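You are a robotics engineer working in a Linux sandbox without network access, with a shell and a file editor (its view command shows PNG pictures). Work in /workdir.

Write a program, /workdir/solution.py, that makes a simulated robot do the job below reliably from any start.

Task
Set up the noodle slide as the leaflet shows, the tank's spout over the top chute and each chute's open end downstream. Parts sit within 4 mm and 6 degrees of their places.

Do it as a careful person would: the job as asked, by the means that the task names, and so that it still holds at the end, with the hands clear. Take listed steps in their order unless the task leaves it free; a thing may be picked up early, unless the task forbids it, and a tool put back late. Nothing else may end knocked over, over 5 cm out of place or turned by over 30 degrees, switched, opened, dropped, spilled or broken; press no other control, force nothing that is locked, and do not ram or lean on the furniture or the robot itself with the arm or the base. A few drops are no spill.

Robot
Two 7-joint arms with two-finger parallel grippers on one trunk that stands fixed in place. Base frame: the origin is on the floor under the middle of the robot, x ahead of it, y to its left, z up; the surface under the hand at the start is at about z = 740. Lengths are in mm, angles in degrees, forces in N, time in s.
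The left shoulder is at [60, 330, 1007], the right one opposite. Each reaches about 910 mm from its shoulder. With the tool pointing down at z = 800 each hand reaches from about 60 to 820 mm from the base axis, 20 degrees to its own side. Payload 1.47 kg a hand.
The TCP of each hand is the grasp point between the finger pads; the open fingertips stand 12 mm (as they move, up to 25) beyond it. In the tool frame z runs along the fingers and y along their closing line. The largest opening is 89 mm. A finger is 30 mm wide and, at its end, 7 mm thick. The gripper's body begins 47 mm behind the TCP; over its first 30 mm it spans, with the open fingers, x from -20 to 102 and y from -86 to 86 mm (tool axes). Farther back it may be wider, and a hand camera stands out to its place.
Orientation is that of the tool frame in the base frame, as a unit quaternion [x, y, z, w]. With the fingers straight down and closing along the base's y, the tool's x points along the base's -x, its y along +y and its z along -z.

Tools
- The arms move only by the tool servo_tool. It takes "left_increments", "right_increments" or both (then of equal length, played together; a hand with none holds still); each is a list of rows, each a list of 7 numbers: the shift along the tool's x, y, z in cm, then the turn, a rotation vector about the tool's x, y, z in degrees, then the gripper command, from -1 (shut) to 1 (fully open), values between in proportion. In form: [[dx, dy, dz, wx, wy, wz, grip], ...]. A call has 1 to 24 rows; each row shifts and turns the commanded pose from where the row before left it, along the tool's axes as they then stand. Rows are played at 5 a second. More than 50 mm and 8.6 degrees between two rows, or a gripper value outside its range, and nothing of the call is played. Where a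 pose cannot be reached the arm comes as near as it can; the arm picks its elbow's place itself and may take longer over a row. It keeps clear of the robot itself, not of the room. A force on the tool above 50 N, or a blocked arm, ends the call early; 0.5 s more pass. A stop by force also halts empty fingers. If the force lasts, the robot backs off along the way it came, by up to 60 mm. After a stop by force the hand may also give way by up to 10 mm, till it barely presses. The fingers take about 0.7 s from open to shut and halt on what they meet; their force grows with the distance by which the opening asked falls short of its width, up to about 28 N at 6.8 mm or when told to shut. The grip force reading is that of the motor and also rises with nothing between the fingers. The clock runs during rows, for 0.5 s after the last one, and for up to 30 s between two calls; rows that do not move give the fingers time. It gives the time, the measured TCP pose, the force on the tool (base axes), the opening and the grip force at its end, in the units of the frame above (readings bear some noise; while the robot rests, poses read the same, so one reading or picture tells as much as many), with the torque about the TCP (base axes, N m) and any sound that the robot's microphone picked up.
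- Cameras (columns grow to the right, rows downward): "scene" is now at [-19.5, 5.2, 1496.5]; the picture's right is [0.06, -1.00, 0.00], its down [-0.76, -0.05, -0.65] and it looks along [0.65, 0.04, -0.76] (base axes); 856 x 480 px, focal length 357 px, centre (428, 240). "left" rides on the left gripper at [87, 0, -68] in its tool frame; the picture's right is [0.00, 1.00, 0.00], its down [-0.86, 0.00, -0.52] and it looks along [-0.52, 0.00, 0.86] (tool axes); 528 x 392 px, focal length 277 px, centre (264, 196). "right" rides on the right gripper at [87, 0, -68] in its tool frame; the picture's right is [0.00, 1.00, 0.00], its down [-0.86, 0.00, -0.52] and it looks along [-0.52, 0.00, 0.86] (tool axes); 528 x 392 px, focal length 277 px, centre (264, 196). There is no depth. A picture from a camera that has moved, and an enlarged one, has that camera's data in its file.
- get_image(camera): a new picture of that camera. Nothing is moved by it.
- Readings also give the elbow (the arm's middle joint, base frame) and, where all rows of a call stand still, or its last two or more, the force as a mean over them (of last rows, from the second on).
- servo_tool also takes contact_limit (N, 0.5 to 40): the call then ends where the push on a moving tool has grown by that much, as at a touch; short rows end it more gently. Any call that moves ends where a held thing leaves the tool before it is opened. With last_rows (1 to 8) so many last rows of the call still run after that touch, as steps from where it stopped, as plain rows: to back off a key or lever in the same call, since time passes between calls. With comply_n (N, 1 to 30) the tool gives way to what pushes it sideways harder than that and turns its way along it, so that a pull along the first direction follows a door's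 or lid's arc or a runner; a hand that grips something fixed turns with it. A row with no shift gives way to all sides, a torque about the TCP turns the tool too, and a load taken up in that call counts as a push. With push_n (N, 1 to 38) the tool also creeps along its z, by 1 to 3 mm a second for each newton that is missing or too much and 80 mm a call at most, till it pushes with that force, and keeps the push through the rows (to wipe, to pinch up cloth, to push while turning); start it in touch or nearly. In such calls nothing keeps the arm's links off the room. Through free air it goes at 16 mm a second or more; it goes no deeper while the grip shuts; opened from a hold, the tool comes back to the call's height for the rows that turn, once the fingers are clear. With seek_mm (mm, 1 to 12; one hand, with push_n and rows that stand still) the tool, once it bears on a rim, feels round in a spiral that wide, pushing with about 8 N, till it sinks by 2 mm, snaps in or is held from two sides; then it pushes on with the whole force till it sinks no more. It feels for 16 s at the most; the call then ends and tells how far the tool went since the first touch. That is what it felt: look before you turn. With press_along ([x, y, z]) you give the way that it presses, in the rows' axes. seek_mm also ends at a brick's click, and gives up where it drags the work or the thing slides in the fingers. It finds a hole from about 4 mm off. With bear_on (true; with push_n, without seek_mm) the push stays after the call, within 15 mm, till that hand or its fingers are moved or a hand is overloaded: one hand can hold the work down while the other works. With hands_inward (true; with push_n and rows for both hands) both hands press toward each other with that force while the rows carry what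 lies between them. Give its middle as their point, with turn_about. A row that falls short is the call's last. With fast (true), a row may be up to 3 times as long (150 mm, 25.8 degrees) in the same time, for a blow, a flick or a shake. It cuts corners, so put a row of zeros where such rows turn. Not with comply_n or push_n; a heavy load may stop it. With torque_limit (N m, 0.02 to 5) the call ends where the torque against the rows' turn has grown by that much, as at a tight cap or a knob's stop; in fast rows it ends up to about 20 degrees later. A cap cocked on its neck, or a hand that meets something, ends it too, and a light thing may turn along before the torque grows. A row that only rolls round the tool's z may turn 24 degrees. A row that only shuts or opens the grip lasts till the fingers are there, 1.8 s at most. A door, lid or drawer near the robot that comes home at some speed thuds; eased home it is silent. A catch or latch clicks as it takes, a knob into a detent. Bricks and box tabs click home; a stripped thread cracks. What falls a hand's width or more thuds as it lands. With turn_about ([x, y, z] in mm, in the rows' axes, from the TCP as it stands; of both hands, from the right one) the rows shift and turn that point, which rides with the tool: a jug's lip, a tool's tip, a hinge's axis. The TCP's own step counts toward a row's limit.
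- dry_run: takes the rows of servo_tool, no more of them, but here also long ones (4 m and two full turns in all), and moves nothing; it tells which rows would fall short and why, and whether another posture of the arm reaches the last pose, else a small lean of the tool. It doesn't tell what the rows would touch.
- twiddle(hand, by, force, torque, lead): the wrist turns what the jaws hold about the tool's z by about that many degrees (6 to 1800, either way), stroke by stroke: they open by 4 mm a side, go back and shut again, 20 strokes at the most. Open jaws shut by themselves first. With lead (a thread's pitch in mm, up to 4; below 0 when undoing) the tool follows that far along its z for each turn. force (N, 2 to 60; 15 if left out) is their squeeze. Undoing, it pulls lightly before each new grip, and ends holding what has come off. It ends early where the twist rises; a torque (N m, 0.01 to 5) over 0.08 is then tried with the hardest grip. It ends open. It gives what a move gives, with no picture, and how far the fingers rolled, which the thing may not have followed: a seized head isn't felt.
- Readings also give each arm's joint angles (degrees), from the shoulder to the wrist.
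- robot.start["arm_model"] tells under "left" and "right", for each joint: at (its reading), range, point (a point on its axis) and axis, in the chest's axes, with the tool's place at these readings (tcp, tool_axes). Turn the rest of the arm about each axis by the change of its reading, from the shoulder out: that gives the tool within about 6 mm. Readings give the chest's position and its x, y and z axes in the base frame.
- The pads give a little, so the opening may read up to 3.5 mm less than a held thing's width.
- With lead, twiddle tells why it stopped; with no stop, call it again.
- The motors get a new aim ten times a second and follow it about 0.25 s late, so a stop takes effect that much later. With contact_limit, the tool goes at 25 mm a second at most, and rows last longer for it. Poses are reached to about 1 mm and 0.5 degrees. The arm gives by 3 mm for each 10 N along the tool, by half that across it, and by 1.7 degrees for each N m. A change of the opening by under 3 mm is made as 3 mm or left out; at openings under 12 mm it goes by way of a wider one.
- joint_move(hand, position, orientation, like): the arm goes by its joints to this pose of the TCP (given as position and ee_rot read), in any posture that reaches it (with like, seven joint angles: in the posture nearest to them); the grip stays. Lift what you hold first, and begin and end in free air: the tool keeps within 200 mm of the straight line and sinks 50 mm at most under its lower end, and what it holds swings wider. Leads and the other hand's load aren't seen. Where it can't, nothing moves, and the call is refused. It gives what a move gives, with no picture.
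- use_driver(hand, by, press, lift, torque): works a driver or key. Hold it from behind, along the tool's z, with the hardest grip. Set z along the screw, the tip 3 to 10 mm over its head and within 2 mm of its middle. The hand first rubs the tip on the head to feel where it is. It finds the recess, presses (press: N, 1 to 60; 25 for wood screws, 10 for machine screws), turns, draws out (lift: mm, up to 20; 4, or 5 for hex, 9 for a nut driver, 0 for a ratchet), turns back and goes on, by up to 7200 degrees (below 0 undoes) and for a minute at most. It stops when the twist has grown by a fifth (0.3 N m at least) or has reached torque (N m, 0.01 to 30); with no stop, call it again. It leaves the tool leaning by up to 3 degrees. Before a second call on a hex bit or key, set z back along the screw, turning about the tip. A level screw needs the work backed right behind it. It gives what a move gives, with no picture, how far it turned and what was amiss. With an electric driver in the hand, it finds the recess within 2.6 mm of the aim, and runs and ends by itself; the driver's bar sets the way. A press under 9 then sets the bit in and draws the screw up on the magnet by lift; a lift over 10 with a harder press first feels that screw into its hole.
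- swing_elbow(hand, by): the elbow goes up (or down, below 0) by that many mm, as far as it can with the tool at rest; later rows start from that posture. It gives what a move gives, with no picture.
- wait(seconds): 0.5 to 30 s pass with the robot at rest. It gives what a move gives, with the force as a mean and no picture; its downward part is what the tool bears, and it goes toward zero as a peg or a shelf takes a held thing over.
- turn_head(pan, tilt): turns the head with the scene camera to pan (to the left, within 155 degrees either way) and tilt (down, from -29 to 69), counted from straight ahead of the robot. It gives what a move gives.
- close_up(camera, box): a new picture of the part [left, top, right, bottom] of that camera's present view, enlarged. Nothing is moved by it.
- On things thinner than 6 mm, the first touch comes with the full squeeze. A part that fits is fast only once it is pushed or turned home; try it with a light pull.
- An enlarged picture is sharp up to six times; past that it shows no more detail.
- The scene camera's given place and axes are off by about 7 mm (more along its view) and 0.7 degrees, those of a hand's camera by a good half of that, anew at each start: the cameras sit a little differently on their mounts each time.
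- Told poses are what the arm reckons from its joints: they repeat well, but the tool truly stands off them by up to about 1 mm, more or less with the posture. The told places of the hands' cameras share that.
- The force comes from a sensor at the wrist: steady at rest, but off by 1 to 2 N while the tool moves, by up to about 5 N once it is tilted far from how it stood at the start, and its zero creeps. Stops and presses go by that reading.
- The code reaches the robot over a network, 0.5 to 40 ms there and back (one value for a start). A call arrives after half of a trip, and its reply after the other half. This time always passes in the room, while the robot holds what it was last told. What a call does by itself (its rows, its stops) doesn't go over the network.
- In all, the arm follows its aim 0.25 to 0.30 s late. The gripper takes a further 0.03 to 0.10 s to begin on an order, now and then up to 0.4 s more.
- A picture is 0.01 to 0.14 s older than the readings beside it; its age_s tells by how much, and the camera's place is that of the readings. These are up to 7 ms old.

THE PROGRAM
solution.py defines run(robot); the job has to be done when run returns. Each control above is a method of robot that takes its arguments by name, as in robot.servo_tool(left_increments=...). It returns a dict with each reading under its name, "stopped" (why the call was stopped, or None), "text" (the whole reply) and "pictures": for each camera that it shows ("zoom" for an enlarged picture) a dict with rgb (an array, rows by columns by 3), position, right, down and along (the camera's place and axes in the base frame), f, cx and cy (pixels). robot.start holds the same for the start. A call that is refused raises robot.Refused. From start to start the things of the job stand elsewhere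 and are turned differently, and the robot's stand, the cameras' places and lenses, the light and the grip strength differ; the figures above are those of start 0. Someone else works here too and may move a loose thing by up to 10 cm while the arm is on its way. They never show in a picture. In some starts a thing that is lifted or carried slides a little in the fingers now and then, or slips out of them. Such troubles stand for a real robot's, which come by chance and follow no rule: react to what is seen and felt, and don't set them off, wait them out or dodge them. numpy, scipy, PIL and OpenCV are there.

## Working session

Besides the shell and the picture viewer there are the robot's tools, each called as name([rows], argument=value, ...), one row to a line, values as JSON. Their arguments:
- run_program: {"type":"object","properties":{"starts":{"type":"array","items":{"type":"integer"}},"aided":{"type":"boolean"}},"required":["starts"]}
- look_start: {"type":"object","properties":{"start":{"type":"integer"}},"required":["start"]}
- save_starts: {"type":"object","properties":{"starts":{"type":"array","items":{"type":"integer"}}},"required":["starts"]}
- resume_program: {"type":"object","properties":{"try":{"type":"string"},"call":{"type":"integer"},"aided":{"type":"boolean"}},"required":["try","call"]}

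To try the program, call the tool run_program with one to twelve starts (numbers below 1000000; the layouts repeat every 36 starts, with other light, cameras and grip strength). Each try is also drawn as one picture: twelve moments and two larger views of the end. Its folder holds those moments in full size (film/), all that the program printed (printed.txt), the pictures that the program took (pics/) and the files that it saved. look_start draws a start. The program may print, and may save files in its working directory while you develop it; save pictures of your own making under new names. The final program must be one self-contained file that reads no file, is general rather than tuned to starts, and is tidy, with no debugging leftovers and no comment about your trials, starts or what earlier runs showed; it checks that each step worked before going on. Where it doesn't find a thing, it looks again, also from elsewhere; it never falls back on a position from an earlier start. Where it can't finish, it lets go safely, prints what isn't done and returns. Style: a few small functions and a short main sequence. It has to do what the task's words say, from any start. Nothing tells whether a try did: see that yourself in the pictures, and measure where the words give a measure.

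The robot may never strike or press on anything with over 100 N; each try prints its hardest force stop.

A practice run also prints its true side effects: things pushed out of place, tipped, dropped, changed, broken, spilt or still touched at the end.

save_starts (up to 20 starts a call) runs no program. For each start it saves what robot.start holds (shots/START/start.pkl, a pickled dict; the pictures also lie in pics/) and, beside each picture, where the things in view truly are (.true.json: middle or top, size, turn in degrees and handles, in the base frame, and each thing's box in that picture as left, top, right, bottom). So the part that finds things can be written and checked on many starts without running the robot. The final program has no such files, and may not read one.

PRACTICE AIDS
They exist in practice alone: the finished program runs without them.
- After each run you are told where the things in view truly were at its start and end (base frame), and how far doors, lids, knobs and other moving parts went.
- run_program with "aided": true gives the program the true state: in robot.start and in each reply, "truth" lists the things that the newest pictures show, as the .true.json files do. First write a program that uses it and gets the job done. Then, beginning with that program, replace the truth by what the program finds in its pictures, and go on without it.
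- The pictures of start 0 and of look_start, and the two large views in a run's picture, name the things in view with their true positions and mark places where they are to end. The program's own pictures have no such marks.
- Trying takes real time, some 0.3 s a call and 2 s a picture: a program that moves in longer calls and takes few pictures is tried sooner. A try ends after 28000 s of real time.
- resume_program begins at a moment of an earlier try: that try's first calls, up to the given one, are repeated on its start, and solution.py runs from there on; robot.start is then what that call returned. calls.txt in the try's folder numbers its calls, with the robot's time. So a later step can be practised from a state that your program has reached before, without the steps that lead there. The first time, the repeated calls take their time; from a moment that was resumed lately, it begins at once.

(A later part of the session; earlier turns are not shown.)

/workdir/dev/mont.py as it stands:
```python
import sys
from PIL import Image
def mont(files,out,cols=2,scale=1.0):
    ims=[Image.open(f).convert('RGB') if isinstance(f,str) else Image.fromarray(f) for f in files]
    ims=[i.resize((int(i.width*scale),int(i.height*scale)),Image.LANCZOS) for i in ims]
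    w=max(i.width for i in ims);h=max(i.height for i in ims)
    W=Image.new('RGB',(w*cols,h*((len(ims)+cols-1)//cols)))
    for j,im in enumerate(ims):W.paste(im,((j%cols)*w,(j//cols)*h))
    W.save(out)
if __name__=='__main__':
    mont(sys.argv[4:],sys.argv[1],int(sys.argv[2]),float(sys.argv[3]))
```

```bash
cd /workdir; ls; ls dev runs shots; cat dev/p1_shapes.py
```

```text
dev
pics
runs
shots
solution.py
start0
dev:
base0.py
cal0.npy
ex1.py
ex2.py
ex3.py
ex4.py
g1.py
g2.py
g3.py
g4.py
g5.py
g6.py
kin0.py
mont.py
p1_shapes.py
p2_vision.py
t1.py
tl.py
vis0.py

runs:
002_start1
003_start0
004_start0
005_start0
006_start0
007_start10
007_start16
007_start3
007_start4
007_start7
007_start8

shots:
0
1
10
11
12
13
14
15
16
17
18
19
2
3
4
5
6
7
8
9
"""Sets up the bamboo noodle slide as its leaflet shows.

Every thing has a small model: solids, sharp edges and coloured spots. The models are found in
the pictures, kept clear of while moving, and measured in the fingers before they are set down.
Lengths are in mm and angles in degrees; a pose is a 4 x 4 matrix in the base frame.
"""
from dataclasses import dataclass, field
from itertools import product

import cv2
import numpy as np
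from numpy.linalg import inv, norm
from scipy.spatial.transform import Rotation

TABLE = 740.0


# ---------------------------------------------------------------- poses

def frame(at=(0, 0, 0), yaw=0, pitch=0, roll=0):
    pose = np.eye(4)
    for axis, angle in ((2, yaw), (1, pitch), (0, roll)):
        if angle:
            pose[:3, :3] = pose[:3, :3] @ cv2.Rodrigues(np.eye(3)[axis] * np.radians(angle))[0]
    pose[:3, 3] = at
    return pose


def nudge(six):
    """The pose made of a shift and a rotation vector."""
    pose = frame(six[:3])
    pose[:3, :3] = cv2.Rodrigues(np.radians(np.asarray(six[3:], float)))[0]
    return pose


def as_six(pose):
    return np.r_[pose[:3, 3], Rotation.from_matrix(pose[:3, :3]).as_rotvec(degrees=True)]


def apply(pose, points):
    return np.asarray(points, float) @ pose[:3, :3].T + pose[:3, 3]


def raised(pose, by):
    return frame((0, 0, by)) @ pose


def heading(vector):
    return np.degrees(np.arctan2(vector[1], vector[0]))


def wrap(angle):
    return (angle + 180) % 360 - 180


def angle_between(a, b):
    return np.degrees(np.arccos(np.clip(a @ b / norm(a) / norm(b), -1, 1)))


def tilt(pose):
    return angle_between(pose[:3, 2], np.eye(3)[2])


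# ---------------------------------------------------------------- solids

@dataclass
class Solid:
    """A box with these half sizes or, if round, a tube: (outer radius, bore radius, half height)."""
    pose: np.ndarray
    half: tuple
    round: bool = False

    def skin(self):
        """Points all over the surface."""
        a, b, h = self.half
        steps = [np.linspace(-s, s, 2 + int(s / 7)) for s in (a, b, h)]
        if self.round:
            around = np.linspace(0, 2 * np.pi, 8 + int(a / 3), endpoint=False)
            rings = [(a, z) for z in steps[2]] + [(r, -h) for r in np.arange(b, a, 15)]
            return apply(self.pose, [(r * np.cos(t), r * np.sin(t), z) for r, z in rings for t in around])
        grid = np.array(list(product(*steps)))
        return apply(self.pose, grid[(abs(grid) > np.array(self.half) - 0.01).any(1)])


def tube(radius, low, high, bore=0):
    return Solid(frame((0, 0, (low + high) / 2)), (radius, bore, (high - low) / 2), True)


def box(length, width, low, high, x=0, base=np.eye(4)):
    return Solid(base @ frame((x, 0, (low + high) / 2)), (length / 2, width / 2, (high - low) / 2))


class Room:
    """The solids of some things, for asking what is near and what is hidden."""

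    def __init__(self, things):
        placed = [(thing.pose @ s.pose, s) for thing in things for s in thing.kind.solids]
        self.into = np.array([inv(pose) for pose, _ in placed], np.float32).reshape(-1, 4, 4)
        self.half = np.array([s.half for _, s in placed], np.float32).reshape(-1, 1, 3)
        self.round = np.array([s.round for _, s in placed], bool).reshape(-1, 1)

    def local(self, points):
        points = np.asarray(points, np.float32).reshape(-1, 3)
        return points @ self.into[:, :3, :3].transpose(0, 2, 1) + self.into[:, None, :3, 3]

    def distance(self, points):
        """From each point to the nearest solid or the table; below zero inside."""
        p, half = self.local(points), self.half
        rho = np.hypot(p[..., 0], p[..., 1])
        x = np.where(self.round, rho, abs(p[..., 0])) - half[..., 0]
        y = np.where(self.round, np.where(half[..., 1] > 0, half[..., 1] - rho, -99), abs(p[..., 1]) - half[..., 1])
        z = abs(p[..., 2]) - half[..., 2]
        outside = np.sqrt(sum(np.maximum(d, 0) ** 2 for d in (x, y, z)))
        nearest = (outside + np.minimum(np.maximum(np.maximum(x, y), z), 0)).min(0, initial=999)
        return np.minimum(nearest, np.asarray(points)[..., 2].ravel() - TABLE)

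    def hides(self, points, eye):
        """Which points a solid hides from the eye."""
        p = self.local(points).astype(float)
        way = self.local(eye) - p + 1e-6
        way /= norm(way, axis=2, keepdims=True)
        ends = np.sort([(s * (self.half - 0.7) - p) / way for s in (-1, 1)], axis=0)

        def through_circle(radius):
            a, b = (way[..., :2] ** 2).sum(2) + 1e-12, (way[..., :2] * p[..., :2]).sum(2)
            root = np.sqrt(np.maximum(b * b - a * ((p[..., :2] ** 2).sum(2) - radius ** 2), 0))
            return np.array([(-b - root) / a, (-b + root) / a])

        side = np.where(self.round, through_circle(self.half[..., 0] - 0.7),
                        [ends[0, ..., :2].max(2), ends[1, ..., :2].min(2)])
        enter = np.maximum(np.maximum(side[0], ends[0, ..., 2]), 0)
        leave = np.minimum(np.minimum(side[1], ends[1, ..., 2]), norm(np.asarray(points) - eye, axis=1))
        bore = through_circle(self.half[..., 1] * self.round)
        hollow = np.maximum(np.minimum(leave, bore[1]) - np.maximum(enter, bore[0]), 0)
        return (leave - enter - hollow > 1.5).any(0)


# ---------------------------------------------------------------- what the things look like

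# A colour's ranges of log(red / green), log(blue / green) and brightness.
COLOURS = {
    "green": ((-1.3, -0.17), (-2.0, -0.4), (12, 190)),
    "pale": ((-0.08, 0.22), (-0.6, -0.04), (95, 255)),
    "white": ((-0.1, 0.12), (-0.25, 0.08), (90, 255)),
    "wood": ((0.17, 0.55), (-0.65, -0.15), (55, 230)),
    "yellow": ((0.08, 0.45), (-1.8, -0.6), (55, 230)),
    "red": ((0.8, 3.0), (-1.0, 0.5), (25, 200)),
    "blue": ((-1.5, -0.15), (0.25, 1.5), (10, 170)),
    "dark": ((-0.2, 1.0), (-0.8, 0.3), (0, 50)),
}
# Mixes of red, green and blue that are higher on the inner side of an edge.
BRIGHT, CREAM = np.array([0.33, 0.33, 0.33]), np.array([0.2, 0.1, 0.7])
GREEN, RED, YELLOW = np.array([-0.8, 1.4, -0.6]), np.array([1.0, -1.0, 0]), np.array([0.3, 0.7, -1.0])


def circle(radius, z, mix, inward=(-1, 0), at=(0, 0), n=24):
    """Edge rows (point, tangent, way to the inner side, mix); inward is (radial, axial)."""
    angle = (np.arange(n) + 0.5) * 2 * np.pi / n
    out, up = np.c_[np.cos(angle), np.sin(angle), np.zeros(n)], np.eye(3)[2]
    return np.c_[(*at, z) + radius * out, np.cross(up, out), inward[0] * out + inward[1] * up, np.tile(mix, (n, 1))]


def line(start, end, inward, mix, n=12):
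    along = np.subtract(end, start, dtype=float)
    points = start + along * (np.arange(n)[:, None] + 0.5) / n
    return np.c_[points, np.tile([*along / norm(along), *inward, *mix], (n, 1))]


def rectangle(length, width, z, mix, n=12):
    a, b = length / 2, width / 2
    return [edge for s in (-1, 1) for edge in (line((-a, s * b, z), (a, s * b, z), (0, -s, 0), mix, n),
                                               line((s * a, -b, z), (s * a, b, z), (-s, 0, 0), mix, n))]


def spots(colour, points, normals=(0, 0, 1)):
    """Spot rows (point, normal, colour's number)."""
    points = np.array(points, float)
    return np.c_[points, np.broadcast_to(normals, points.shape), np.full(len(points), list(COLOURS).index(colour))]


def ring(colour, radius, z, at=(0, 0), n=8):
    return spots(colour, circle(radius, z, BRIGHT, at=at, n=n)[:, :3])


def belt(colour, radius, heights, n=10):
    rows = np.vstack([circle(radius, z, BRIGHT, n=n) for z in heights])
    return spots(colour, rows[:, :3], -rows[:, 6:9])


def moved(rows, pose, vectors):
    """Rows whose point and following vectors are carried by a pose."""
    rows = np.vstack(rows)
    rows[:, :3] = apply(pose, rows[:, :3])
    for i in range(3, 3 + 3 * vectors, 3):
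        rows[:, i:i + 3] = rows[:, i:i + 3] @ pose[:3, :3].T
    return rows


@dataclass(eq=False)
class Kind:
    """A thing's model; its origin is the middle of its foot."""
    name: str
    solids: list
    spots: list
    edges: list  # seen from above
    side_edges: list = field(default_factory=list)
    flank: tuple = None  # a round wall: lower radius, upper radius, height, mix
    period: float = 0  # the turn after which it looks the same; 0 if round

    def __post_init__(self):
        self.spots, self.edges = np.vstack(self.spots), np.vstack(self.edges)
        self.skin = np.vstack([solid.skin() for solid in self.solids])
        self.height = self.skin[:, 2].max()
        self.radius = norm(self.skin[:, :2], axis=1).max()

    def outline(self, eye):
        """All edges, with the round wall's two sides as this eye sees them."""
        edges = [self.edges, *self.side_edges]
        if self.flank and np.hypot(*eye[:2]) > self.flank[1] + 10:
            low, high, height, mix = self.flank
            for sign in (-1, 1):
                out = frame(yaw=heading(eye) + sign * np.degrees(np.arccos(high / np.hypot(*eye[:2]))))[:3, 0]
                edges.append(line(low * out, high * out + (0, 0, height), -out, mix, 8 + int(height / 12)))
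        return np.vstack(edges)


def post_kind(name, length, band):
    marks = [ring("pale", 8, length), belt(band, 12, [length - 12.5], 24),
             belt("green", 12, np.r_[length - 5, length - 21, np.linspace(30, length - 32, 4)])]
    sides = [circle(12, z, GREEN, (0, way)) for z, way in ((0, 1), (length - 16, -1), (length - 9, 1))]
    return Kind(name, [tube(12, 0, length), tube(5, length, length + 8.5)], marks,
                [circle(12, length, CREAM)], sides, (12, 12, length, GREEN))


def chute_kind(name, length, foot):
    """The open end is toward +x; the trough's rim falls by four degrees that way."""
    rim, end = frame((0, 0, 44.6), pitch=4), length / 2
    edges = [line((-end + 2, -16, 0), (-end + 2, 16, 0), (1, 0, 0), BRIGHT, 8),
             line((-end + 6.2, -15, 0), (-end + 6.2, 15, 0), (-1, 0, 0), BRIGHT, 8),
             line((end, -12, 0), (end, 12, 0), (-1, 0, 0), CREAM, 6)]
    edges[2][:, 2] = -np.sqrt(18 ** 2 - edges[2][:, 1] ** 2)
    for s in (-1, 1):
        edges += [line((-end, s * 22, 0), (end, s * 22, 0), (0, -s, 0), CREAM, 20),
                  line((end, s * 19, 0), (end, s * 21, 0), (-1, 0, 0), CREAM, 2),
                  line((-end, s * 19, 0), (-end, s * 21, 0), (1, 0, 0), CREAM, 2)]
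    inner = [line((-end + 10, s * 18, 0), (end, s * 18, 0), (0, s, 0), BRIGHT, 12) for s in (-1, 1)]
    marks = [spots("pale", list(product(np.linspace(-end + 4, end - 22, 7), (-19.5, 19.5), [0])))]
    solids = [box(length, 44, -12, 0, base=rim), box(length, 30, -21, -12, base=rim)]
    return Kind(name, solids + [box(24, 36, 0, 25, x) for x in (-foot, foot)], [moved(marks, rim, 1)],
                [moved(edges, rim, 3)], [moved(inner, rim, 3)], period=360)


def tank_kind():
    """The spout is toward +x."""
    spout = frame((24, 0, 28), pitch=96)
    sides = [circle(26, 0, GREEN, (0, 1)), circle(22, 70, CREAM, (1, 0)),
             *[line((34, s * 4.5, 27), (60, s * 4.5, 24.2), (0, -s, 0), YELLOW) for s in (-1, 1)]]
    return Kind("tank", [tube(26, 0, 70), Solid(spout @ frame((0, 0, 18)), (4.5, 0, 18), True)],
                [ring("pale", 24, 70), belt("green", 26, (8, 35, 60))], [circle(26, 70, CREAM)], sides,
                (26, 26, 70, GREEN), 360)


HOLES = [("black", -150, 62), ("red", -60, 62), ("red", 80, 62), ("yellow", 135, 53), ("yellow", 135, -17),
         ("white", 110, -62), ("white", -30, -62)]
BOARD_TOP = 24.0


def board_kind():
    mixes = {"black": -BRIGHT, "red": RED, "yellow": YELLOW, "white": CREAM}
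    marks = [spots("wood", list(product(np.linspace(-178, 178, 5), (-102, 98), [BOARD_TOP])))]
    marks += [ring(c.replace("black", "dark"), 15, BOARD_TOP, at, 4) for c, *at in HOLES]
    edges = rectangle(380, 220, BOARD_TOP, BRIGHT, 20) + [circle(17.5, BOARD_TOP, mixes[c], at=at) for c, *at in HOLES]
    bores = [circle(12.6, BOARD_TOP, BRIGHT, (1, 0), at) for c, *at in HOLES if c in ("yellow", "white")]
    return Kind("board", [box(380, 220, 0, BOARD_TOP)], marks, edges, bores, period=360)


def leaflet_kind():
    sheet = frame((132, 0, 228), pitch=-60) @ frame((-111, 0, 0))
    margin = [(x, y, 0) for x, y in product(np.linspace(-144, 144, 5), np.linspace(-205, 205, 6))
              if abs(x) > 140 or abs(y) > 200]
    return Kind("leaflet", [box(310, 426, -60, 2, base=sheet), box(170, 426, 0, 30, 80)],
                [moved([spots("white", margin)], sheet, 1)],
                [moved(rectangle(304, 422, 0, np.array([0, 0, 1.0])), sheet, 3)], period=360)


BOARD, LEAFLET, TANK = board_kind(), leaflet_kind(), tank_kind()
RACK = Kind("rack", [box(200, 100, 0, 28)], [spots("pale", list(product(np.linspace(-94, 94, 5), (-45, 0, 45), [28])))],
            rectangle(200, 100, 28, CREAM), period=180)
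TIN = Kind("tin", [tube(66, 0, 145)], [ring("wood", 45, 140), belt("blue", 60, (20, 100))], [circle(62, 140, RED)])
PAIL = Kind("pail", [tube(50, 0, 45, 44.7), tube(45, 0, 5)], [ring("pale", 47.4, 45, n=16)],
            [circle(50, 45, CREAM, n=36), circle(44.7, 45, CREAM, (1, 0), n=36)])
STRAINER = Kind("strainer", [tube(55, 24, 40, 38), tube(42, 0, 24)], [ring("yellow", 47, 40, n=16)],
                [circle(54.3, 39, YELLOW, n=36), circle(39.7, 39.5, BRIGHT, (1, 0), n=24)])
CUP = Kind("cup", [tube(27.5, 25, 50, 25), tube(24.5, 0, 25)], [ring("white", 18, 50), belt("blue", 26, (22, 38))],
           [circle(25.2, 50, np.array([1.0, 0, 0]), n=36)])
LID = Kind("lid", [tube(27, 6, 11.6), tube(21, 0, 6), tube(8, 11.6, 28)],
           [ring("wood", 22, 11.6, n=12), ring("dark", 3, 24, n=4)], [circle(27, 11.6, BRIGHT, n=36)])
POSTS = {"white": post_kind("short post", 79, "white"), "yellow": post_kind("medium post", 123, "yellow"),
         "red": post_kind("long post", 167, "red"), "black": post_kind("longest post", 209, "dark")}
LONG_CHUTE, SHORT_CHUTE = chute_kind("long chute", 250, 70), chute_kind("short chute", 160, 35)
SPOUT = spots("yellow", [(x, 0, 33.5 - 0.1 * x) for x in range(32, 60, 4)])


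@dataclass(eq=False)
class Thing:
    kind: Kind
    pose: np.ndarray

    @property
    def middle(self):
        return apply(self.pose, (0, 0, self.kind.height / 2))
```

```bash
cd /workdir; cat dev/p2_vision.py; cat dev/tl.py; cat dev/t1.py
```

```text
# ---------------------------------------------------------------- pictures

class View:
    """One picture, its camera's pose and the spheres of the robot that may stand in its way."""

    def __init__(self, picture, camera, balls=np.zeros((0, 4))):
        self.camera, self.balls = camera, balls
        self.focal, self.centre = picture["f"], np.array([picture["cx"], picture["cy"]]) - 0.5
        self.told = frame(picture["position"])
        self.told[:3, :3] = Rotation.from_matrix(np.c_[picture["right"], picture["down"], picture["along"]]).as_matrix()
        self.rgb = cv2.GaussianBlur(picture["rgb"].astype(np.float32) * camera.gains, (0, 0), 0.8)
        self.size = np.array(self.rgb.shape[1::-1])
        self.likeness = colour_likeness(self.rgb)

    @property
    def pose(self):
        return self.told @ self.camera.error

    def project(self, points, pose=None):
        pose = self.pose if pose is None else pose
        local = (points - pose[:3, 3].astype(points.dtype)) @ pose[:3, :3].astype(points.dtype)
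        return local[..., :2] * (self.focal / np.maximum(local[..., 2:], 1)) + self.centre.astype(points.dtype)

    def pixels(self, points):
        """The row and column of each point, and whether it lies in the picture."""
        uv = self.project(points)
        inside = (uv[..., 0] > 3) & (uv[..., 1] > 3) & (uv[..., 0] < self.size[0] - 4) & (uv[..., 1] < self.size[1] - 4)
        uv = ((uv + 0.5) * inside[..., None]).astype(np.int32)
        return uv[..., 1], uv[..., 0], inside

    def shows(self, points, room):
        eye = self.pose[:3, 3]
        way = (eye - points) / norm(eye - points, axis=1, keepdims=True)
        balls = self.balls[norm(self.balls[:, :3] - eye, axis=1) > self.balls[:, 3] + 15]
        to_ball = balls[:, None, :3] - points
        along = (to_ball * way).sum(2)
        behind_robot = ((along > 0) & ((to_ball ** 2).sum(2) - along ** 2 < balls[:, 3:] ** 2)).any(0)
        return self.pixels(points)[2] & ~behind_robot & ~room.hides(points, eye)


@dataclass(eq=False)
class Camera:
    name: str
    gains: np.ndarray = field(default_factory=lambda: np.ones(3, np.float32))
    error: np.ndarray = field(default_factory=lambda: np.eye(4))

    def balance(self, picture):
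        """Sets the colour gains so that the table is grey."""
        view = View(picture, self)
        table = np.array(list(product(range(350, 900, 10), range(-600, 700, 10), [TABLE])))
        rows, columns, inside = view.pixels(table)
        colours = view.rgb[rows[inside], columns[inside]] + 1
        grey = colours[(colours.max(1) < 1.5 * colours.min(1)) & (colours.mean(1) > 25) & (colours.mean(1) < 140)]
        if len(grey) > 100:
            self.gains = self.gains / np.median(grey / grey.mean(1, keepdims=True), axis=0)


def colour_likeness(rgb):
    """For each of the COLOURS, how well each pixel fits it, from 0 to 1."""
    logs = np.log(rgb + 4)
    features = logs[..., 0] - logs[..., 1], logs[..., 2] - logs[..., 1], np.log(rgb.mean(2) + 4)
    maps = []
    for red, blue, light in COLOURS.values():
        ranges = red, blue, np.log(np.add(light, 4)).tolist()
        miss = sum(np.maximum(np.maximum(low - f, f - high), 0) / slack
                   for f, (low, high), slack in zip(features, ranges, (0.12, 0.2, 0.5)))
        maps.append(np.maximum(1 - miss, 0))
    return np.array(maps)


# ---------------------------------------------------------------- finding things

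def carry_all(poses, points, vectors=False):
    out = np.asarray(points, np.float32) @ poses[:, :3, :3].transpose(0, 2, 1)
    return out if vectors else out + poses[:, None, :3, 3]


def colour_score(views, marks, poses):
    """For each pose, the share of the spots facing a camera that have their colour."""
    points, normals = carry_all(poses, marks[:, :3]), carry_all(poses, marks[:, 3:6], True)
    total = count = 0
    for view in views:
        rows, columns, inside = view.pixels(points)
        to_eye = view.pose[:3, 3].astype(np.float32) - points
        seen = inside & ((normals * to_eye).sum(2) > 0.2 * norm(to_eye, axis=2))
        total = total + (view.likeness[marks[:, 6].astype(int), rows, columns] * seen).sum(1)
        count = count + seen.sum(1)
    return total / np.maximum(count, len(marks) / 4)


def edge_score(views, edges, poses, gap=2.5):
    """For each pose, how much the two sides of the edges differ as they should."""
    inner, outer = (carry_all(poses, edges[:, :3] + s * gap * edges[:, 6:9]) for s in (1, -1))
    total = count = 0
    for view in views:
        (r0, c0, seen), (r1, c1, also) = view.pixels(inner), view.pixels(outer)
        step = ((view.rgb[r0, c0] - view.rgb[r1, c1]) * edges[:, 9:]).sum(2)
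        total = total + (np.clip(step / 30, -0.5, 1) * (seen & also)).sum(1)
        count = count + (seen & also).sum(1)
    return total / np.maximum(count, len(edges) * 0.6)


def best_of(poses, score, keep):
    scores = np.concatenate([score(poses[i:i + 4000]) for i in range(0, len(poses), 4000)])
    order = np.argsort(-scores)[:keep]
    return poses[order], scores[order]


def spread(poses, shifts):
    """Each pose at each of the level shifts."""
    out = np.repeat(np.asarray(poses, np.float32), len(shifts), axis=0)
    out[:, :2, 3] += np.tile(shifts, (len(poses), 1))
    return out


def grid(half_x, half_y, step):
    return np.array(list(product(*(np.arange(-(h // step), h // step + 1) * step for h in (half_x, half_y)))), float)


def guesses(views, kind, turns, shifts, count):
    """The poses, made of the given turns and shifts, that fit the pictures best; no two alike."""
    few = kind.spots[::max(1, len(kind.spots) // 10)]
    poses, _ = best_of(spread(turns, shifts), lambda p: colour_score(views, few, p), 12000)
    poses, _ = best_of(poses, lambda p: colour_score(views, kind.spots, p) + edge_score(views, kind.edges, p), 1500)
    probes = carry_all(poses, [(0, 0, 0), (0, 0, kind.height), (40 * bool(kind.period), 0, 0)])
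    chosen = []
    while len(poses) and len(chosen) < count:
        chosen.append(poses[0].astype(float))
        other = norm(probes - probes[0], axis=2).max(1) > 15
        poses, probes = poses[other], probes[other]
    return chosen


@dataclass
class Match:
    """The edges of a model that one picture shows, and where it shows them."""
    view: View
    edges: np.ndarray
    found: np.ndarray = None
    at: np.ndarray = None
    normals: np.ndarray = None
    scale: np.ndarray = None

    def search(self, pose, camera_pose, reach):
        """Looks across each edge, as far as reach (mm), for the steepest step of its colour mix."""
        view, points = self.view, apply(pose, self.edges[:, :3])
        uv = view.project(points, camera_pose)
        along, inward = (view.project(points + self.edges[:, i:i + 3] @ pose[:3, :3].T, camera_pose) - uv for i in (3, 6))
        normals = along[:, ::-1] * (-1, 1) / (norm(along, axis=1, keepdims=True) + 1e-9)
        self.normals = normals * np.sign((normals * inward).sum(1, keepdims=True))
        self.scale = view.focal / norm(points - camera_pose[:3, 3], axis=1)
        span = max(reach * np.median(self.scale), 2)
        offsets = np.arange(-span - 1.5, span + 1.6, 0.5)
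        track = (uv[:, None] + offsets[:, None] * self.normals[:, None]).astype(np.float32)
        colours = cv2.remap(view.rgb, track[..., 0], track[..., 1], cv2.INTER_LINEAR, borderMode=cv2.BORDER_REPLICATE)
        profile = (colours * self.edges[:, None, 9:]).sum(2)
        slope = profile[:, 4:] - profile[:, :-4]
        before, here, after = slope[:, :-2], slope[:, 1:-1], slope[:, 2:]
        peaks = np.sqrt(np.maximum(here, 0)) * (here >= before) * (here > after) * np.exp(-(offsets[3:-3] / span) ** 2)
        k = np.arange(len(uv)), peaks.argmax(1)
        fine = 0.25 * (before[k] - after[k]) / np.minimum(before[k] - 2 * here[k] + after[k], -1e-6)
        self.found = (peaks[k] > 0) & (here[k] > 6)
        self.at = uv + (offsets[3:-3][k[1]] + np.clip(fine, -0.5, 0.5))[:, None] * self.normals

    def misses(self, pose, camera_pose):
        """In pixels."""
        return ((self.view.project(apply(pose, self.edges[:, :3]), camera_pose) - self.at) * self.normals).sum(1)


def matches_for(views, thing, others):
    room, matches = Room([thing, *others]), []
    for view in views:
        edges = thing.kind.outline(apply(inv(thing.pose), view.pose[:3, 3]))
        edges = edges[view.shows(apply(thing.pose, edges[:, :3]), room)]
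        if len(edges) >= 6:
            matches.append(Match(view, edges))
    return matches


def solve(matches, place, freedom, reaches):
    """Fits numbers x, each free by about its freedom; place(x, view) gives the thing's and the camera's pose.

    Returns x and the share of the edges that lie where they then should."""
    freedom = np.r_[freedom, 0.4]
    x, free = np.zeros(len(freedom)), np.flatnonzero(freedom)

    def misses(y):
        glare = [y[-1] * np.sign(m.edges[:, 9:].sum(1).round(1)) for m in matches]
        return np.concatenate([m.misses(*place(y, m.view)) - g for m, g in zip(matches, glare)])

    for reach in reaches:
        for match in matches:
            match.search(*place(x, match.view), reach)
        found, scale = (np.concatenate([getattr(m, name) for m in matches]) for name in ("found", "scale"))
        miss = misses(x)
        slopes = np.array([(misses(x + 0.01 * np.eye(len(x))[i]) - miss) / 0.01 for i in free]).T
        noise, step = np.hypot(0.6, 0.2 * scale), np.zeros(len(free))
        for _ in range(4):
            weight = found / noise ** 2 / (1 + ((miss + slopes @ step) / np.maximum(reach * scale / 3, noise)) ** 2) ** 2
            step = -np.linalg.solve(slopes.T @ (slopes * weight[:, None]) + np.diag(freedom[free] ** -2.0),
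                                    slopes.T @ (weight * miss) + x[free] / freedom[free] ** 2)
        x[free] += step
    return x[:-1], np.mean(found & (abs(misses(x)) < 0.6 + 0.6 * scale))


def refit(views, thing, others, freedom, reaches=(5, 3, 2, 1.2), axes=None):
    """The thing's pose fitted to its edges, and how well the pictures bear it out (0 to 1).

    It may shift along and turn about the given axes: by default the base's, through its middle."""
    axes = frame(thing.middle) if axes is None else axes
    matches, local = matches_for(views, thing, others), inv(axes) @ thing.pose
    if not matches:
        return thing.pose, 0.0
    x, support = solve(matches, lambda x, view: (axes @ nudge(x[:6]) @ local, view.pose), freedom, reaches)
    fitted = Thing(thing.kind, axes @ nudge(x) @ local)
    return fitted.pose, support * colour_support(views, fitted, others)


def colour_support(views, thing, others, marks=None):
    """The mean over the thing's colours of how well the spots in sight have them."""
    marks = thing.kind.spots if marks is None else marks
    points, room, seen = apply(thing.pose, marks[:, :3]), Room([thing, *others]), {}
    for view in views:
        rows, columns, _ = view.pixels(points)
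        to_eye = view.pose[:3, 3] - points
        facing = (marks[:, 3:6] @ thing.pose[:3, :3].T * to_eye).sum(1) > 0.25 * norm(to_eye, axis=1)
        for i in np.flatnonzero(view.shows(points, room) & facing):
            seen.setdefault(marks[i, 6], []).append(view.likeness[int(marks[i, 6]), rows[i], columns[i]])
    return np.mean([np.mean(values) for values in seen.values()]) if seen else 0.0
"test helpers"
import pickle,json,glob,time,sys
import numpy as np,cv2
np.set_printoptions(precision=2,suppress=True,linewidth=170)
from mont import mont
for f in sorted(glob.glob('/workdir/dev/p[0-9]_*.py')):exec(compile(open(f).read(),f,'exec'),globals())
NAMES={'noodle slide board':BOARD,'short bamboo post':POSTS['white'],'medium bamboo post':POSTS['yellow'],'long bamboo post':POSTS['red'],'longest bamboo post':POSTS['black'],'long bamboo chute':LONG_CHUTE,'short bamboo chute':SHORT_CHUTE,'catch pail':PAIL,'woven strainer':STRAINER,'dipping cup':CUP,'bamboo water tank':TANK,'tank lid':LID}
def true_things(tr):
    out=[]
    for t in tr:
        if t['name'] not in NAMES:continue
        k=NAMES[t['name']];T=frame([*t['centre'][:2],t['foot_top_z'][0]],t['yaw'])
        if k is TANK:T=T@frame((-17.5,0,0))
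        out.append(Thing(k,T))
    return out
def start_truth(st):
    th={}
    for c in ['scene','left','right']:
        for t in json.load(open(f'/workdir/shots/{st}/pics/000_{c}.true.json'))['things']:th[(t['name'],tuple(t['centre']))]=t
    return true_things(th.values())
def load(run,st):
    L=pickle.load(open(f'/workdir/runs/{run}/log.pkl','rb'));S=pickle.load(open(f'/workdir/shots/{st}/start.pkl','rb'))
    cams={n:Camera(n) for n in('scene','left','right')}
    for n,c in cams.items():c.balance(S['pictures'][n])
    V=[];last=S
    for n,k,r in L:
        if 'left_position' in r:last=r
        if n in('get_image','close_up'):
            v=View(list(r['pictures'].values())[0],cams[k['camera']]);v.reply=last;V.append(v)
    return V,cams
def draw(v,things,others=(),k=1):
    im=cv2.resize(v.rgb.clip(0,255).astype(np.uint8),None,fx=k,fy=k,interpolation=cv2.INTER_CUBIC)
    for t in things:
        for m in matches_for([v],t,[o for o in list(things)+list(others) if o is not t]):
            for p in v.project(apply(t.pose,m.edges[:,:3])):cv2.circle(im,tuple((((p+.5)*k-.5)*16).astype(int).tolist()),18,(255,0,255),-1,cv2.LINE_AA,4)
    return im
AREA=grid(360,720,4)+(620,60)
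from tl import *
import collections
stats=collections.defaultdict(list)
for st in (3,4,7,8,10,16):
    V,cams=load(f'007_start{st}',st);T=start_truth(st);print(st,[c.gains for c in cams.values()])
    tiles=V[1:4];B=[t for t in T if t.kind is BOARD][0]
    t0=time.time();G=guesses(V[:1],BOARD,[frame((560,100,TABLE),y) for y in range(0,360,4)],grid(220,260,8),3)
    R=[refit(tiles,Thing(BOARD,g),[],(20,20,10,1,1,5),(10,6,3,2,1.2)) for g in G];print(time.time()-t0,[(as_six(inv(B.pose)@p),round(q,2)) for p,q in R[:2]])
    p=max(R,key=lambda r:r[1])[0];c=cams['scene'];c.error=inv(V[0].told)@B.pose@inv(p)@V[0].told
    for t in T:
        oth=[o for o in T if o is not t]
        t.pose,q=refit(tiles,t,oth,(5,5,0,0,0,3),(10,6,3,2,1.2));print('%s %.2f %.2f'%(t.kind.name,q,colour_support(tiles,t,oth)),end='; ')
        for v in tiles:
            m=t.kind.spots;P=apply(t.pose,m[:,:3]);r,cc,_=v.pixels(P);e=v.pose[:3,3]-P
            ok=v.shows(P,Room(T))&((m[:,3:6]@t.pose[:3,:3].T*e).sum(1)>.25*norm(e,axis=1))
            for i in np.flatnonzero(ok):
                x=v.rgb[r[i],cc[i]]+4;stats[(list(COLOURS)[int(m[i,6])],t.kind.name.split()[-1])].append([np.log(x[0]/x[1]),np.log(x[2]/x[1]),x.mean()-4])
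    print()
for k in sorted(stats):print(k,len(stats[k]),*np.percentile(stats[k],[10,50,90],axis=0).T)
```

```bash
cd /workdir; cat dev/base0.py; cat dev/ex4.py; cat dev/mont.py
```

```text
import pickle, time
import numpy as np
from scipy.spatial.transform import Rotation as Rot
LOG=open('log.txt','w')
def print(*a):LOG.write(' '.join(map(str,a))+'\n');LOG.flush()
np.set_printoptions(precision=2,suppress=True,linewidth=150)
SH={'left':np.array([60.,330,1007]),'right':np.array([60.,-330,1007])}
def pose(p,R):
    T=np.eye(4);T[:3,:3]=R;T[:3,3]=p;return T
def tool(yaw,pitch=0,roll=0):
    return Rot.from_euler('ZYX',[yaw,-pitch,180+roll],degrees=True).as_matrix()
def posture(side,T):
    z=T[:3,2]; w=T[:3,3]-247*z-SH[side]
    az=np.arctan2(w[1],w[0]); out=np.array([np.cos(az),np.sin(az),0])
    u=out-z*(out@z);u/=np.linalg.norm(u); w=w-76*u
    r,h=w@out,w[2]; d=min(np.hypot(r,h),648)
    a,b=297.7,351.2
    q2=np.pi/2-np.arctan2(h,r)-np.arccos((a*a+d*d-b*b)/(2*a*d))-np.arctan2(52.5,293)
    q4=np.pi-np.arccos((a*a+b*b-d*d)/(2*a*b))+np.arctan2(52.5,293)+np.arctan2(77.5,342.5)
    q6=np.arctan2(z@out,z[2])%(2*np.pi)-q2-q4
    q7=np.arctan2(np.cross(u,T[:3,0])@z,u@T[:3,0])
    s=-1 if side=='left' else 1
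    return np.degrees([s*az,q2,0,q4,0,q6,s*q7])
class Bot:
    def __init__(s,robot):
        s.r=robot;s.last=robot.start;s.grip={'left':1,'right':1};s.log=[]
    def call(s,name,**k):
        t=time.time()
        r=getattr(s.r,name)(**k)
        if 'left_position' in r: s.last=r
        s.log.append((name,k,r))
        return r
    def T(s,side):
        return pose(s.last[side+'_position'],Rot.from_quat(s.last[side+'_ee_rot']).as_matrix())
    def show(s,side,tag=''):
        r=s.last
        print(tag,'t',r['t'],side,r[side+'_position'],'q',r[side+'_joint angles'],'elb',r[side+'_elbow'],'F',r[side+'_ft_force'],'w',r[side+'_gripper_width'],r[side+'_grasp_force'],r['stopped'])
    def jump(s,side,T,like=True):
        r=s.call('joint_move',hand=side,position=T[:3,3].tolist(),orientation=Rot.from_matrix(T[:3,:3]).as_quat().tolist(),**({'like':posture(side,T).tolist()} if like else {}))
        s.show(side,'jump');return r
    def move(s,side,T,step=40,turn=8,grip=None,**k):
        if grip is not None:s.grip[side]=grip
        A=s.T(side); rv=Rot.from_matrix(A[:3,:3].T@T[:3,:3]).as_rotvec()
        n=int(max(1,np.ceil(np.linalg.norm(T[:3,3]-A[:3,3])/step),np.ceil(np.degrees(np.linalg.norm(rv))/turn)))
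        P=[pose(A[:3,3]+(T[:3,3]-A[:3,3])*i/n,A[:3,:3]@Rot.from_rotvec(rv*i/n).as_matrix()) for i in range(n+1)]
        rows=[]
        for a,b in zip(P,P[1:]):
            D=np.linalg.inv(a)@b
            rows.append([*(D[:3,3]/10),*Rot.from_matrix(D[:3,:3]).as_rotvec(degrees=True),s.grip[side]])
        for i in range(0,len(rows),24):
            r=s.call('servo_tool',**{side+'_increments':np.array(rows[i:i+24]).tolist()},**k)
            if r['stopped']:break
        E=np.linalg.inv(T)@s.T(side)
        print('   err',E[:3,3],Rot.from_matrix(E[:3,:3]).as_rotvec(degrees=True), list(r.get('pictures',{})))
        s.show(side,'move');return r
    def setgrip(s,side,w):
        s.grip[side]=float(np.clip(w/89*2-1,-1,1))
        r=s.call('servo_tool',**{side+'_increments':[[0,0,0,0,0,0,s.grip[side]]]});s.show(side,'grip');return r
    def pic(s,cam,box=None):
        r=s.call('get_image',camera=cam) if box is None else s.call('close_up',camera=cam,box=box)
        return list(r['pictures'].values())[0]
    def save(s):
        pickle.dump(s.log,open('log.pkl','wb'))
def proj(c,P):
    d=np.asarray(P,float)-c['position'];z=d@c['along']
    return np.stack([c['cx']+c['f']*(d@c['right'])/z,c['cy']+c['f']*(d@c['down'])/z],-1)
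CAM=np.array([87,0,-68.]);ALONG=np.array([-0.5186,0,0.855])
def aim(target,dist,yaw,pitch=0):
    R=tool(yaw,pitch);return pose(np.array(target,float)-R@(CAM+ALONG*dist),R)
def park(b):
    for side,sg in (('left',1),('right',-1)):
        T=b.T(side);T[2,3]=1180;b.move(side,T)
        b.jump(side,pose([230,sg*680,1150],tool(sg*64)))
    b.call('turn_head',pan=0,tilt=50)
def zoom_at(b,cam,c,P,h):
    u,v=proj(c,P);H,W=c['rgb'].shape[:2];w=h*W/H
    u=np.clip(u,w/2,W-w/2);v=np.clip(v,h/2,H-h/2)
    return b.pic(cam,[int(u-w/2),int(v-h/2),int(u+w/2),int(v+h/2)])
def run(robot):
    b=Bot(robot)
    try: main(b)
    finally: b.save()
def wrap(a):return (a+180)%360-180
def az(side,p):return np.degrees(np.arctan2(p[1]-SH[side][1],p[0]-60))
def main(b):
    park(b)
    c=b.pic('scene')
    for P in ([620,420,780],[620,20,780],[620,-380,780]):zoom_at(b,'scene',c,P,200*c['f']/357)
    prev={}
    def truth():return b.last['truth']
    def watch(tag):
        cur={(t['name'],tuple(t['centre']),t['yaw'],t['tilt']) for t in truth()}
        old=prev.get('s',cur);prev['s']=cur
        print('W',tag,b.last['t'],b.last['left_position'],b.last['right_position'],b.last['left_gripper_width'],b.last['right_gripper_width'],sorted(cur-old),b.last['stopped'],b.last.get('sound'))
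    watch('start')
    jobs=[('right','dipping cup',0,75,25),('left','short bamboo chute',0,60,20),('right','dipping cup',1,75,25),('right','longest bamboo post',0,45,88),('left','long bamboo chute',0,60,20)]
    for side,name,k,w,dz in jobs:
        def get(near=None):
            L=[t for t in truth() if t['name']==name]
            L.sort(key=lambda t:np.linalg.norm(np.array(t['centre'][:2])-(SH[side][:2] if near is None else near[:2])))
            return L[k if near is None else 0] if len(L)>k else None
        t=get()
        if t is None or np.linalg.norm(np.array(t['centre'][:2])-SH[side][:2])>670:continue
        def tp(t,up=0):
            p=np.array(t['centre'])+[0,0,dz+up];a=az(side,p)
            y=0 if 'post' in name else a+(t['yaw']-a+90)%180-90 if 'chute' in name else (-60 if p[1]<-200 else 90)
            return pose(p,tool(y))
        sg=1 if side=='left' else -1
        b.move(side,pose([380,sg*330,1080],tool(0)));b.setgrip(side,w);watch('home')
        U=tp(t);U[2,3]=1030;b.move(side,U);watch('over '+name);t=get(np.array(t['centre']))
        b.move(side,tp(t,70));watch('hover');b.call('wait',seconds=.5);b.show(side,'waited');b.pic(side);t=get(np.array(t['centre']))
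        T=tp(t);b.move(side,T,contact_limit=6);watch('down');b.setgrip(side,0);watch('shut')
        b.move(side,tp(t,30));watch('lift');b.pic(side)
        H=tp(t,130 if 'post' not in name else 50)
        for d in ([0,0,0],[-30,0,0],[0,0,0],[-30,0,0],[0,0,0]):
            G=H.copy();G[:3,3]+=d;b.move(side,G);watch('carry')
        b.pic(side)
        if b.last[side+'_gripper_width']>10:
            b.move(side,tp(t,30));b.move(side,T,contact_limit=6);watch('put')
        b.setgrip(side,w);b.move(side,U);watch('up');b.move(side,pose([300,sg*500,1120],tool(sg*30)))
    b.pic('scene');watch('end')
import sys
from PIL import Image
def mont(files,out,cols=2,scale=1.0):
    ims=[Image.open(f).convert('RGB') if isinstance(f,str) else Image.fromarray(f) for f in files]
    ims=[i.resize((int(i.width*scale),int(i.height*scale)),Image.LANCZOS) for i in ims]
    w=max(i.width for i in ims);h=max(i.height for i in ims)
    W=Image.new('RGB',(w*cols,h*((len(ims)+cols-1)//cols)))
    for j,im in enumerate(ims):W.paste(im,((j%cols)*w,(j//cols)*h))
    W.save(out)
if __name__=='__main__':
    mont(sys.argv[4:],sys.argv[1],int(sys.argv[2]),float(sys.argv[3]))
```

View /workdir/start0/pics/000_scene.png

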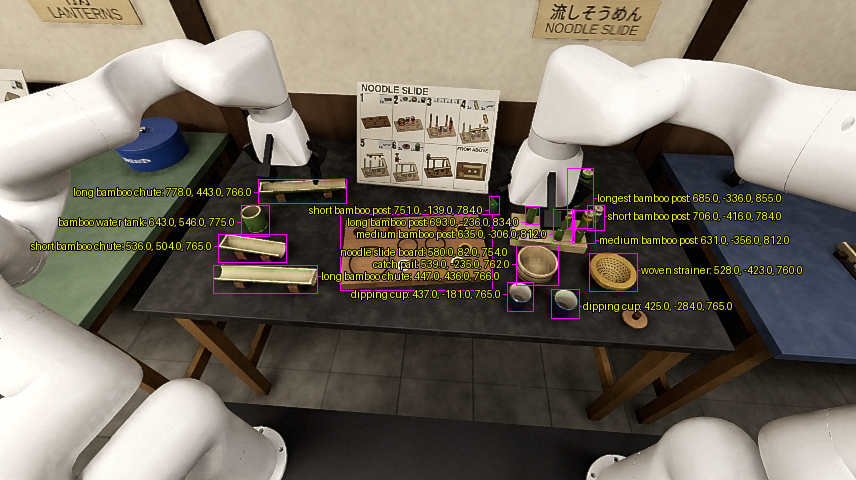

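```bash
cd /workdir; ls runs/007_start3 runs/007_start3/pics | head -60; python3 dev/mont.py pics/m.png 2 1 runs/007_start3/pics/00[1-4]*.png 2>&1 | tail -1; cat shots/0/pics/000_scene.true.json | head -c 1500
```

```text
runs/007_start3:
calls.txt
film
film.png
log.pkl
log.txt
pics
printed.txt
solution.py

runs/007_start3/pics:
000_left.json
000_left.png
000_right.json
000_right.png
000_scene.json
000_scene.png
008_scene.json
008_scene.png
009_zoom.json
009_zoom.png
010_zoom.json
010_zoom.png
011_zoom.json
011_zoom.png
018_right.json
018_right.png
023_right.json
023_right.png
030_right.json
030_right.png
044_left.json
044_left.png
049_left.json
049_left.png
056_left.json
056_left.png
069_right.json
069_right.png
074_right.json
074_right.png
081_right.json
081_right.png
095_right.json
095_right.png
100_right.json
100_right.png
107_right.json
107_right.png
120_left.json
120_left.png
125_left.json
125_left.png
131_left.json
131_left.png
138_scene.json
138_scene.png
FileNotFoundError: [Errno 2] No such file or directory: 'runs/007_start3/pics/00[1-4]*.png'
{"time_s": 0.0, "things": [{"name": "noodle slide board", "centre": [580.0, 82.0, 754.0], "size": [380.0, 220.0, 29.0], "yaw": -82.0, "tilt": 0, "foot_top_z": [740.0, 769.0], "box": [340, 214, 492, 290]}, {"name": "short bamboo post", "centre": [706.0, -416.0, 784.0], "size": [24.0, 24.0, 88.0], "yaw": 63.0, "tilt": 0, "foot_top_z": [740.0, 827.0], "box": [587, 205, 604, 230]}, {"name": "short bamboo post", "centre": [751.0, -139.0, 784.0], "size": [24.0, 24.0, 88.0], "yaw": 142.0, "tilt": 0, "foot_top_z": [740.0, 827.0], "box": [489, 196, 499, 214]}, {"name": "medium bamboo post", "centre": [635.0, -306.0, 812.0], "size": [24.0, 24.0, 132.0], "yaw": -95.0, "tilt": 0, "foot_top_z": [746.0, 878.0], "box": [553, 209, 574,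 241]}, {"name": "medium bamboo post", "centre": [631.0, -356.0, 812.0], "size": [24.0, 24.0, 132.0], "yaw": -95.0, "tilt": 0, "foot_top_z": [746.0, 878.0], "box": [572, 210, 595, 243]}, {"name": "long bamboo post", "centre": [693.0, -236.0, 834.0], "size": [24.0, 24.0, 176.0], "yaw": -95.0, "tilt": 0, "foot_top_z": [746.0, 921.0], "box": [525, 206, 539, 224]}, {"name": "long bamboo post", "centre": [689.0, -286.0, 834.0], "size": [24.0, 24.0, 176.0], "yaw": -95.0, "tilt": 0, "foot_top_z": [746.0, 921.0]}, {"name": "longest bamboo post", "centre": [685.0, -336.0, 855.0], "size": [24.0, 24.0, 218.0], "yaw": -95.0, "tilt": 0, "foot_top_z": [746.0, 963.0], "box": [567, 168, 593, 228]}, {"name": "long bamboo chute", "centre": [778.0, 443.0, 766.0], "size": [250.0, 
```

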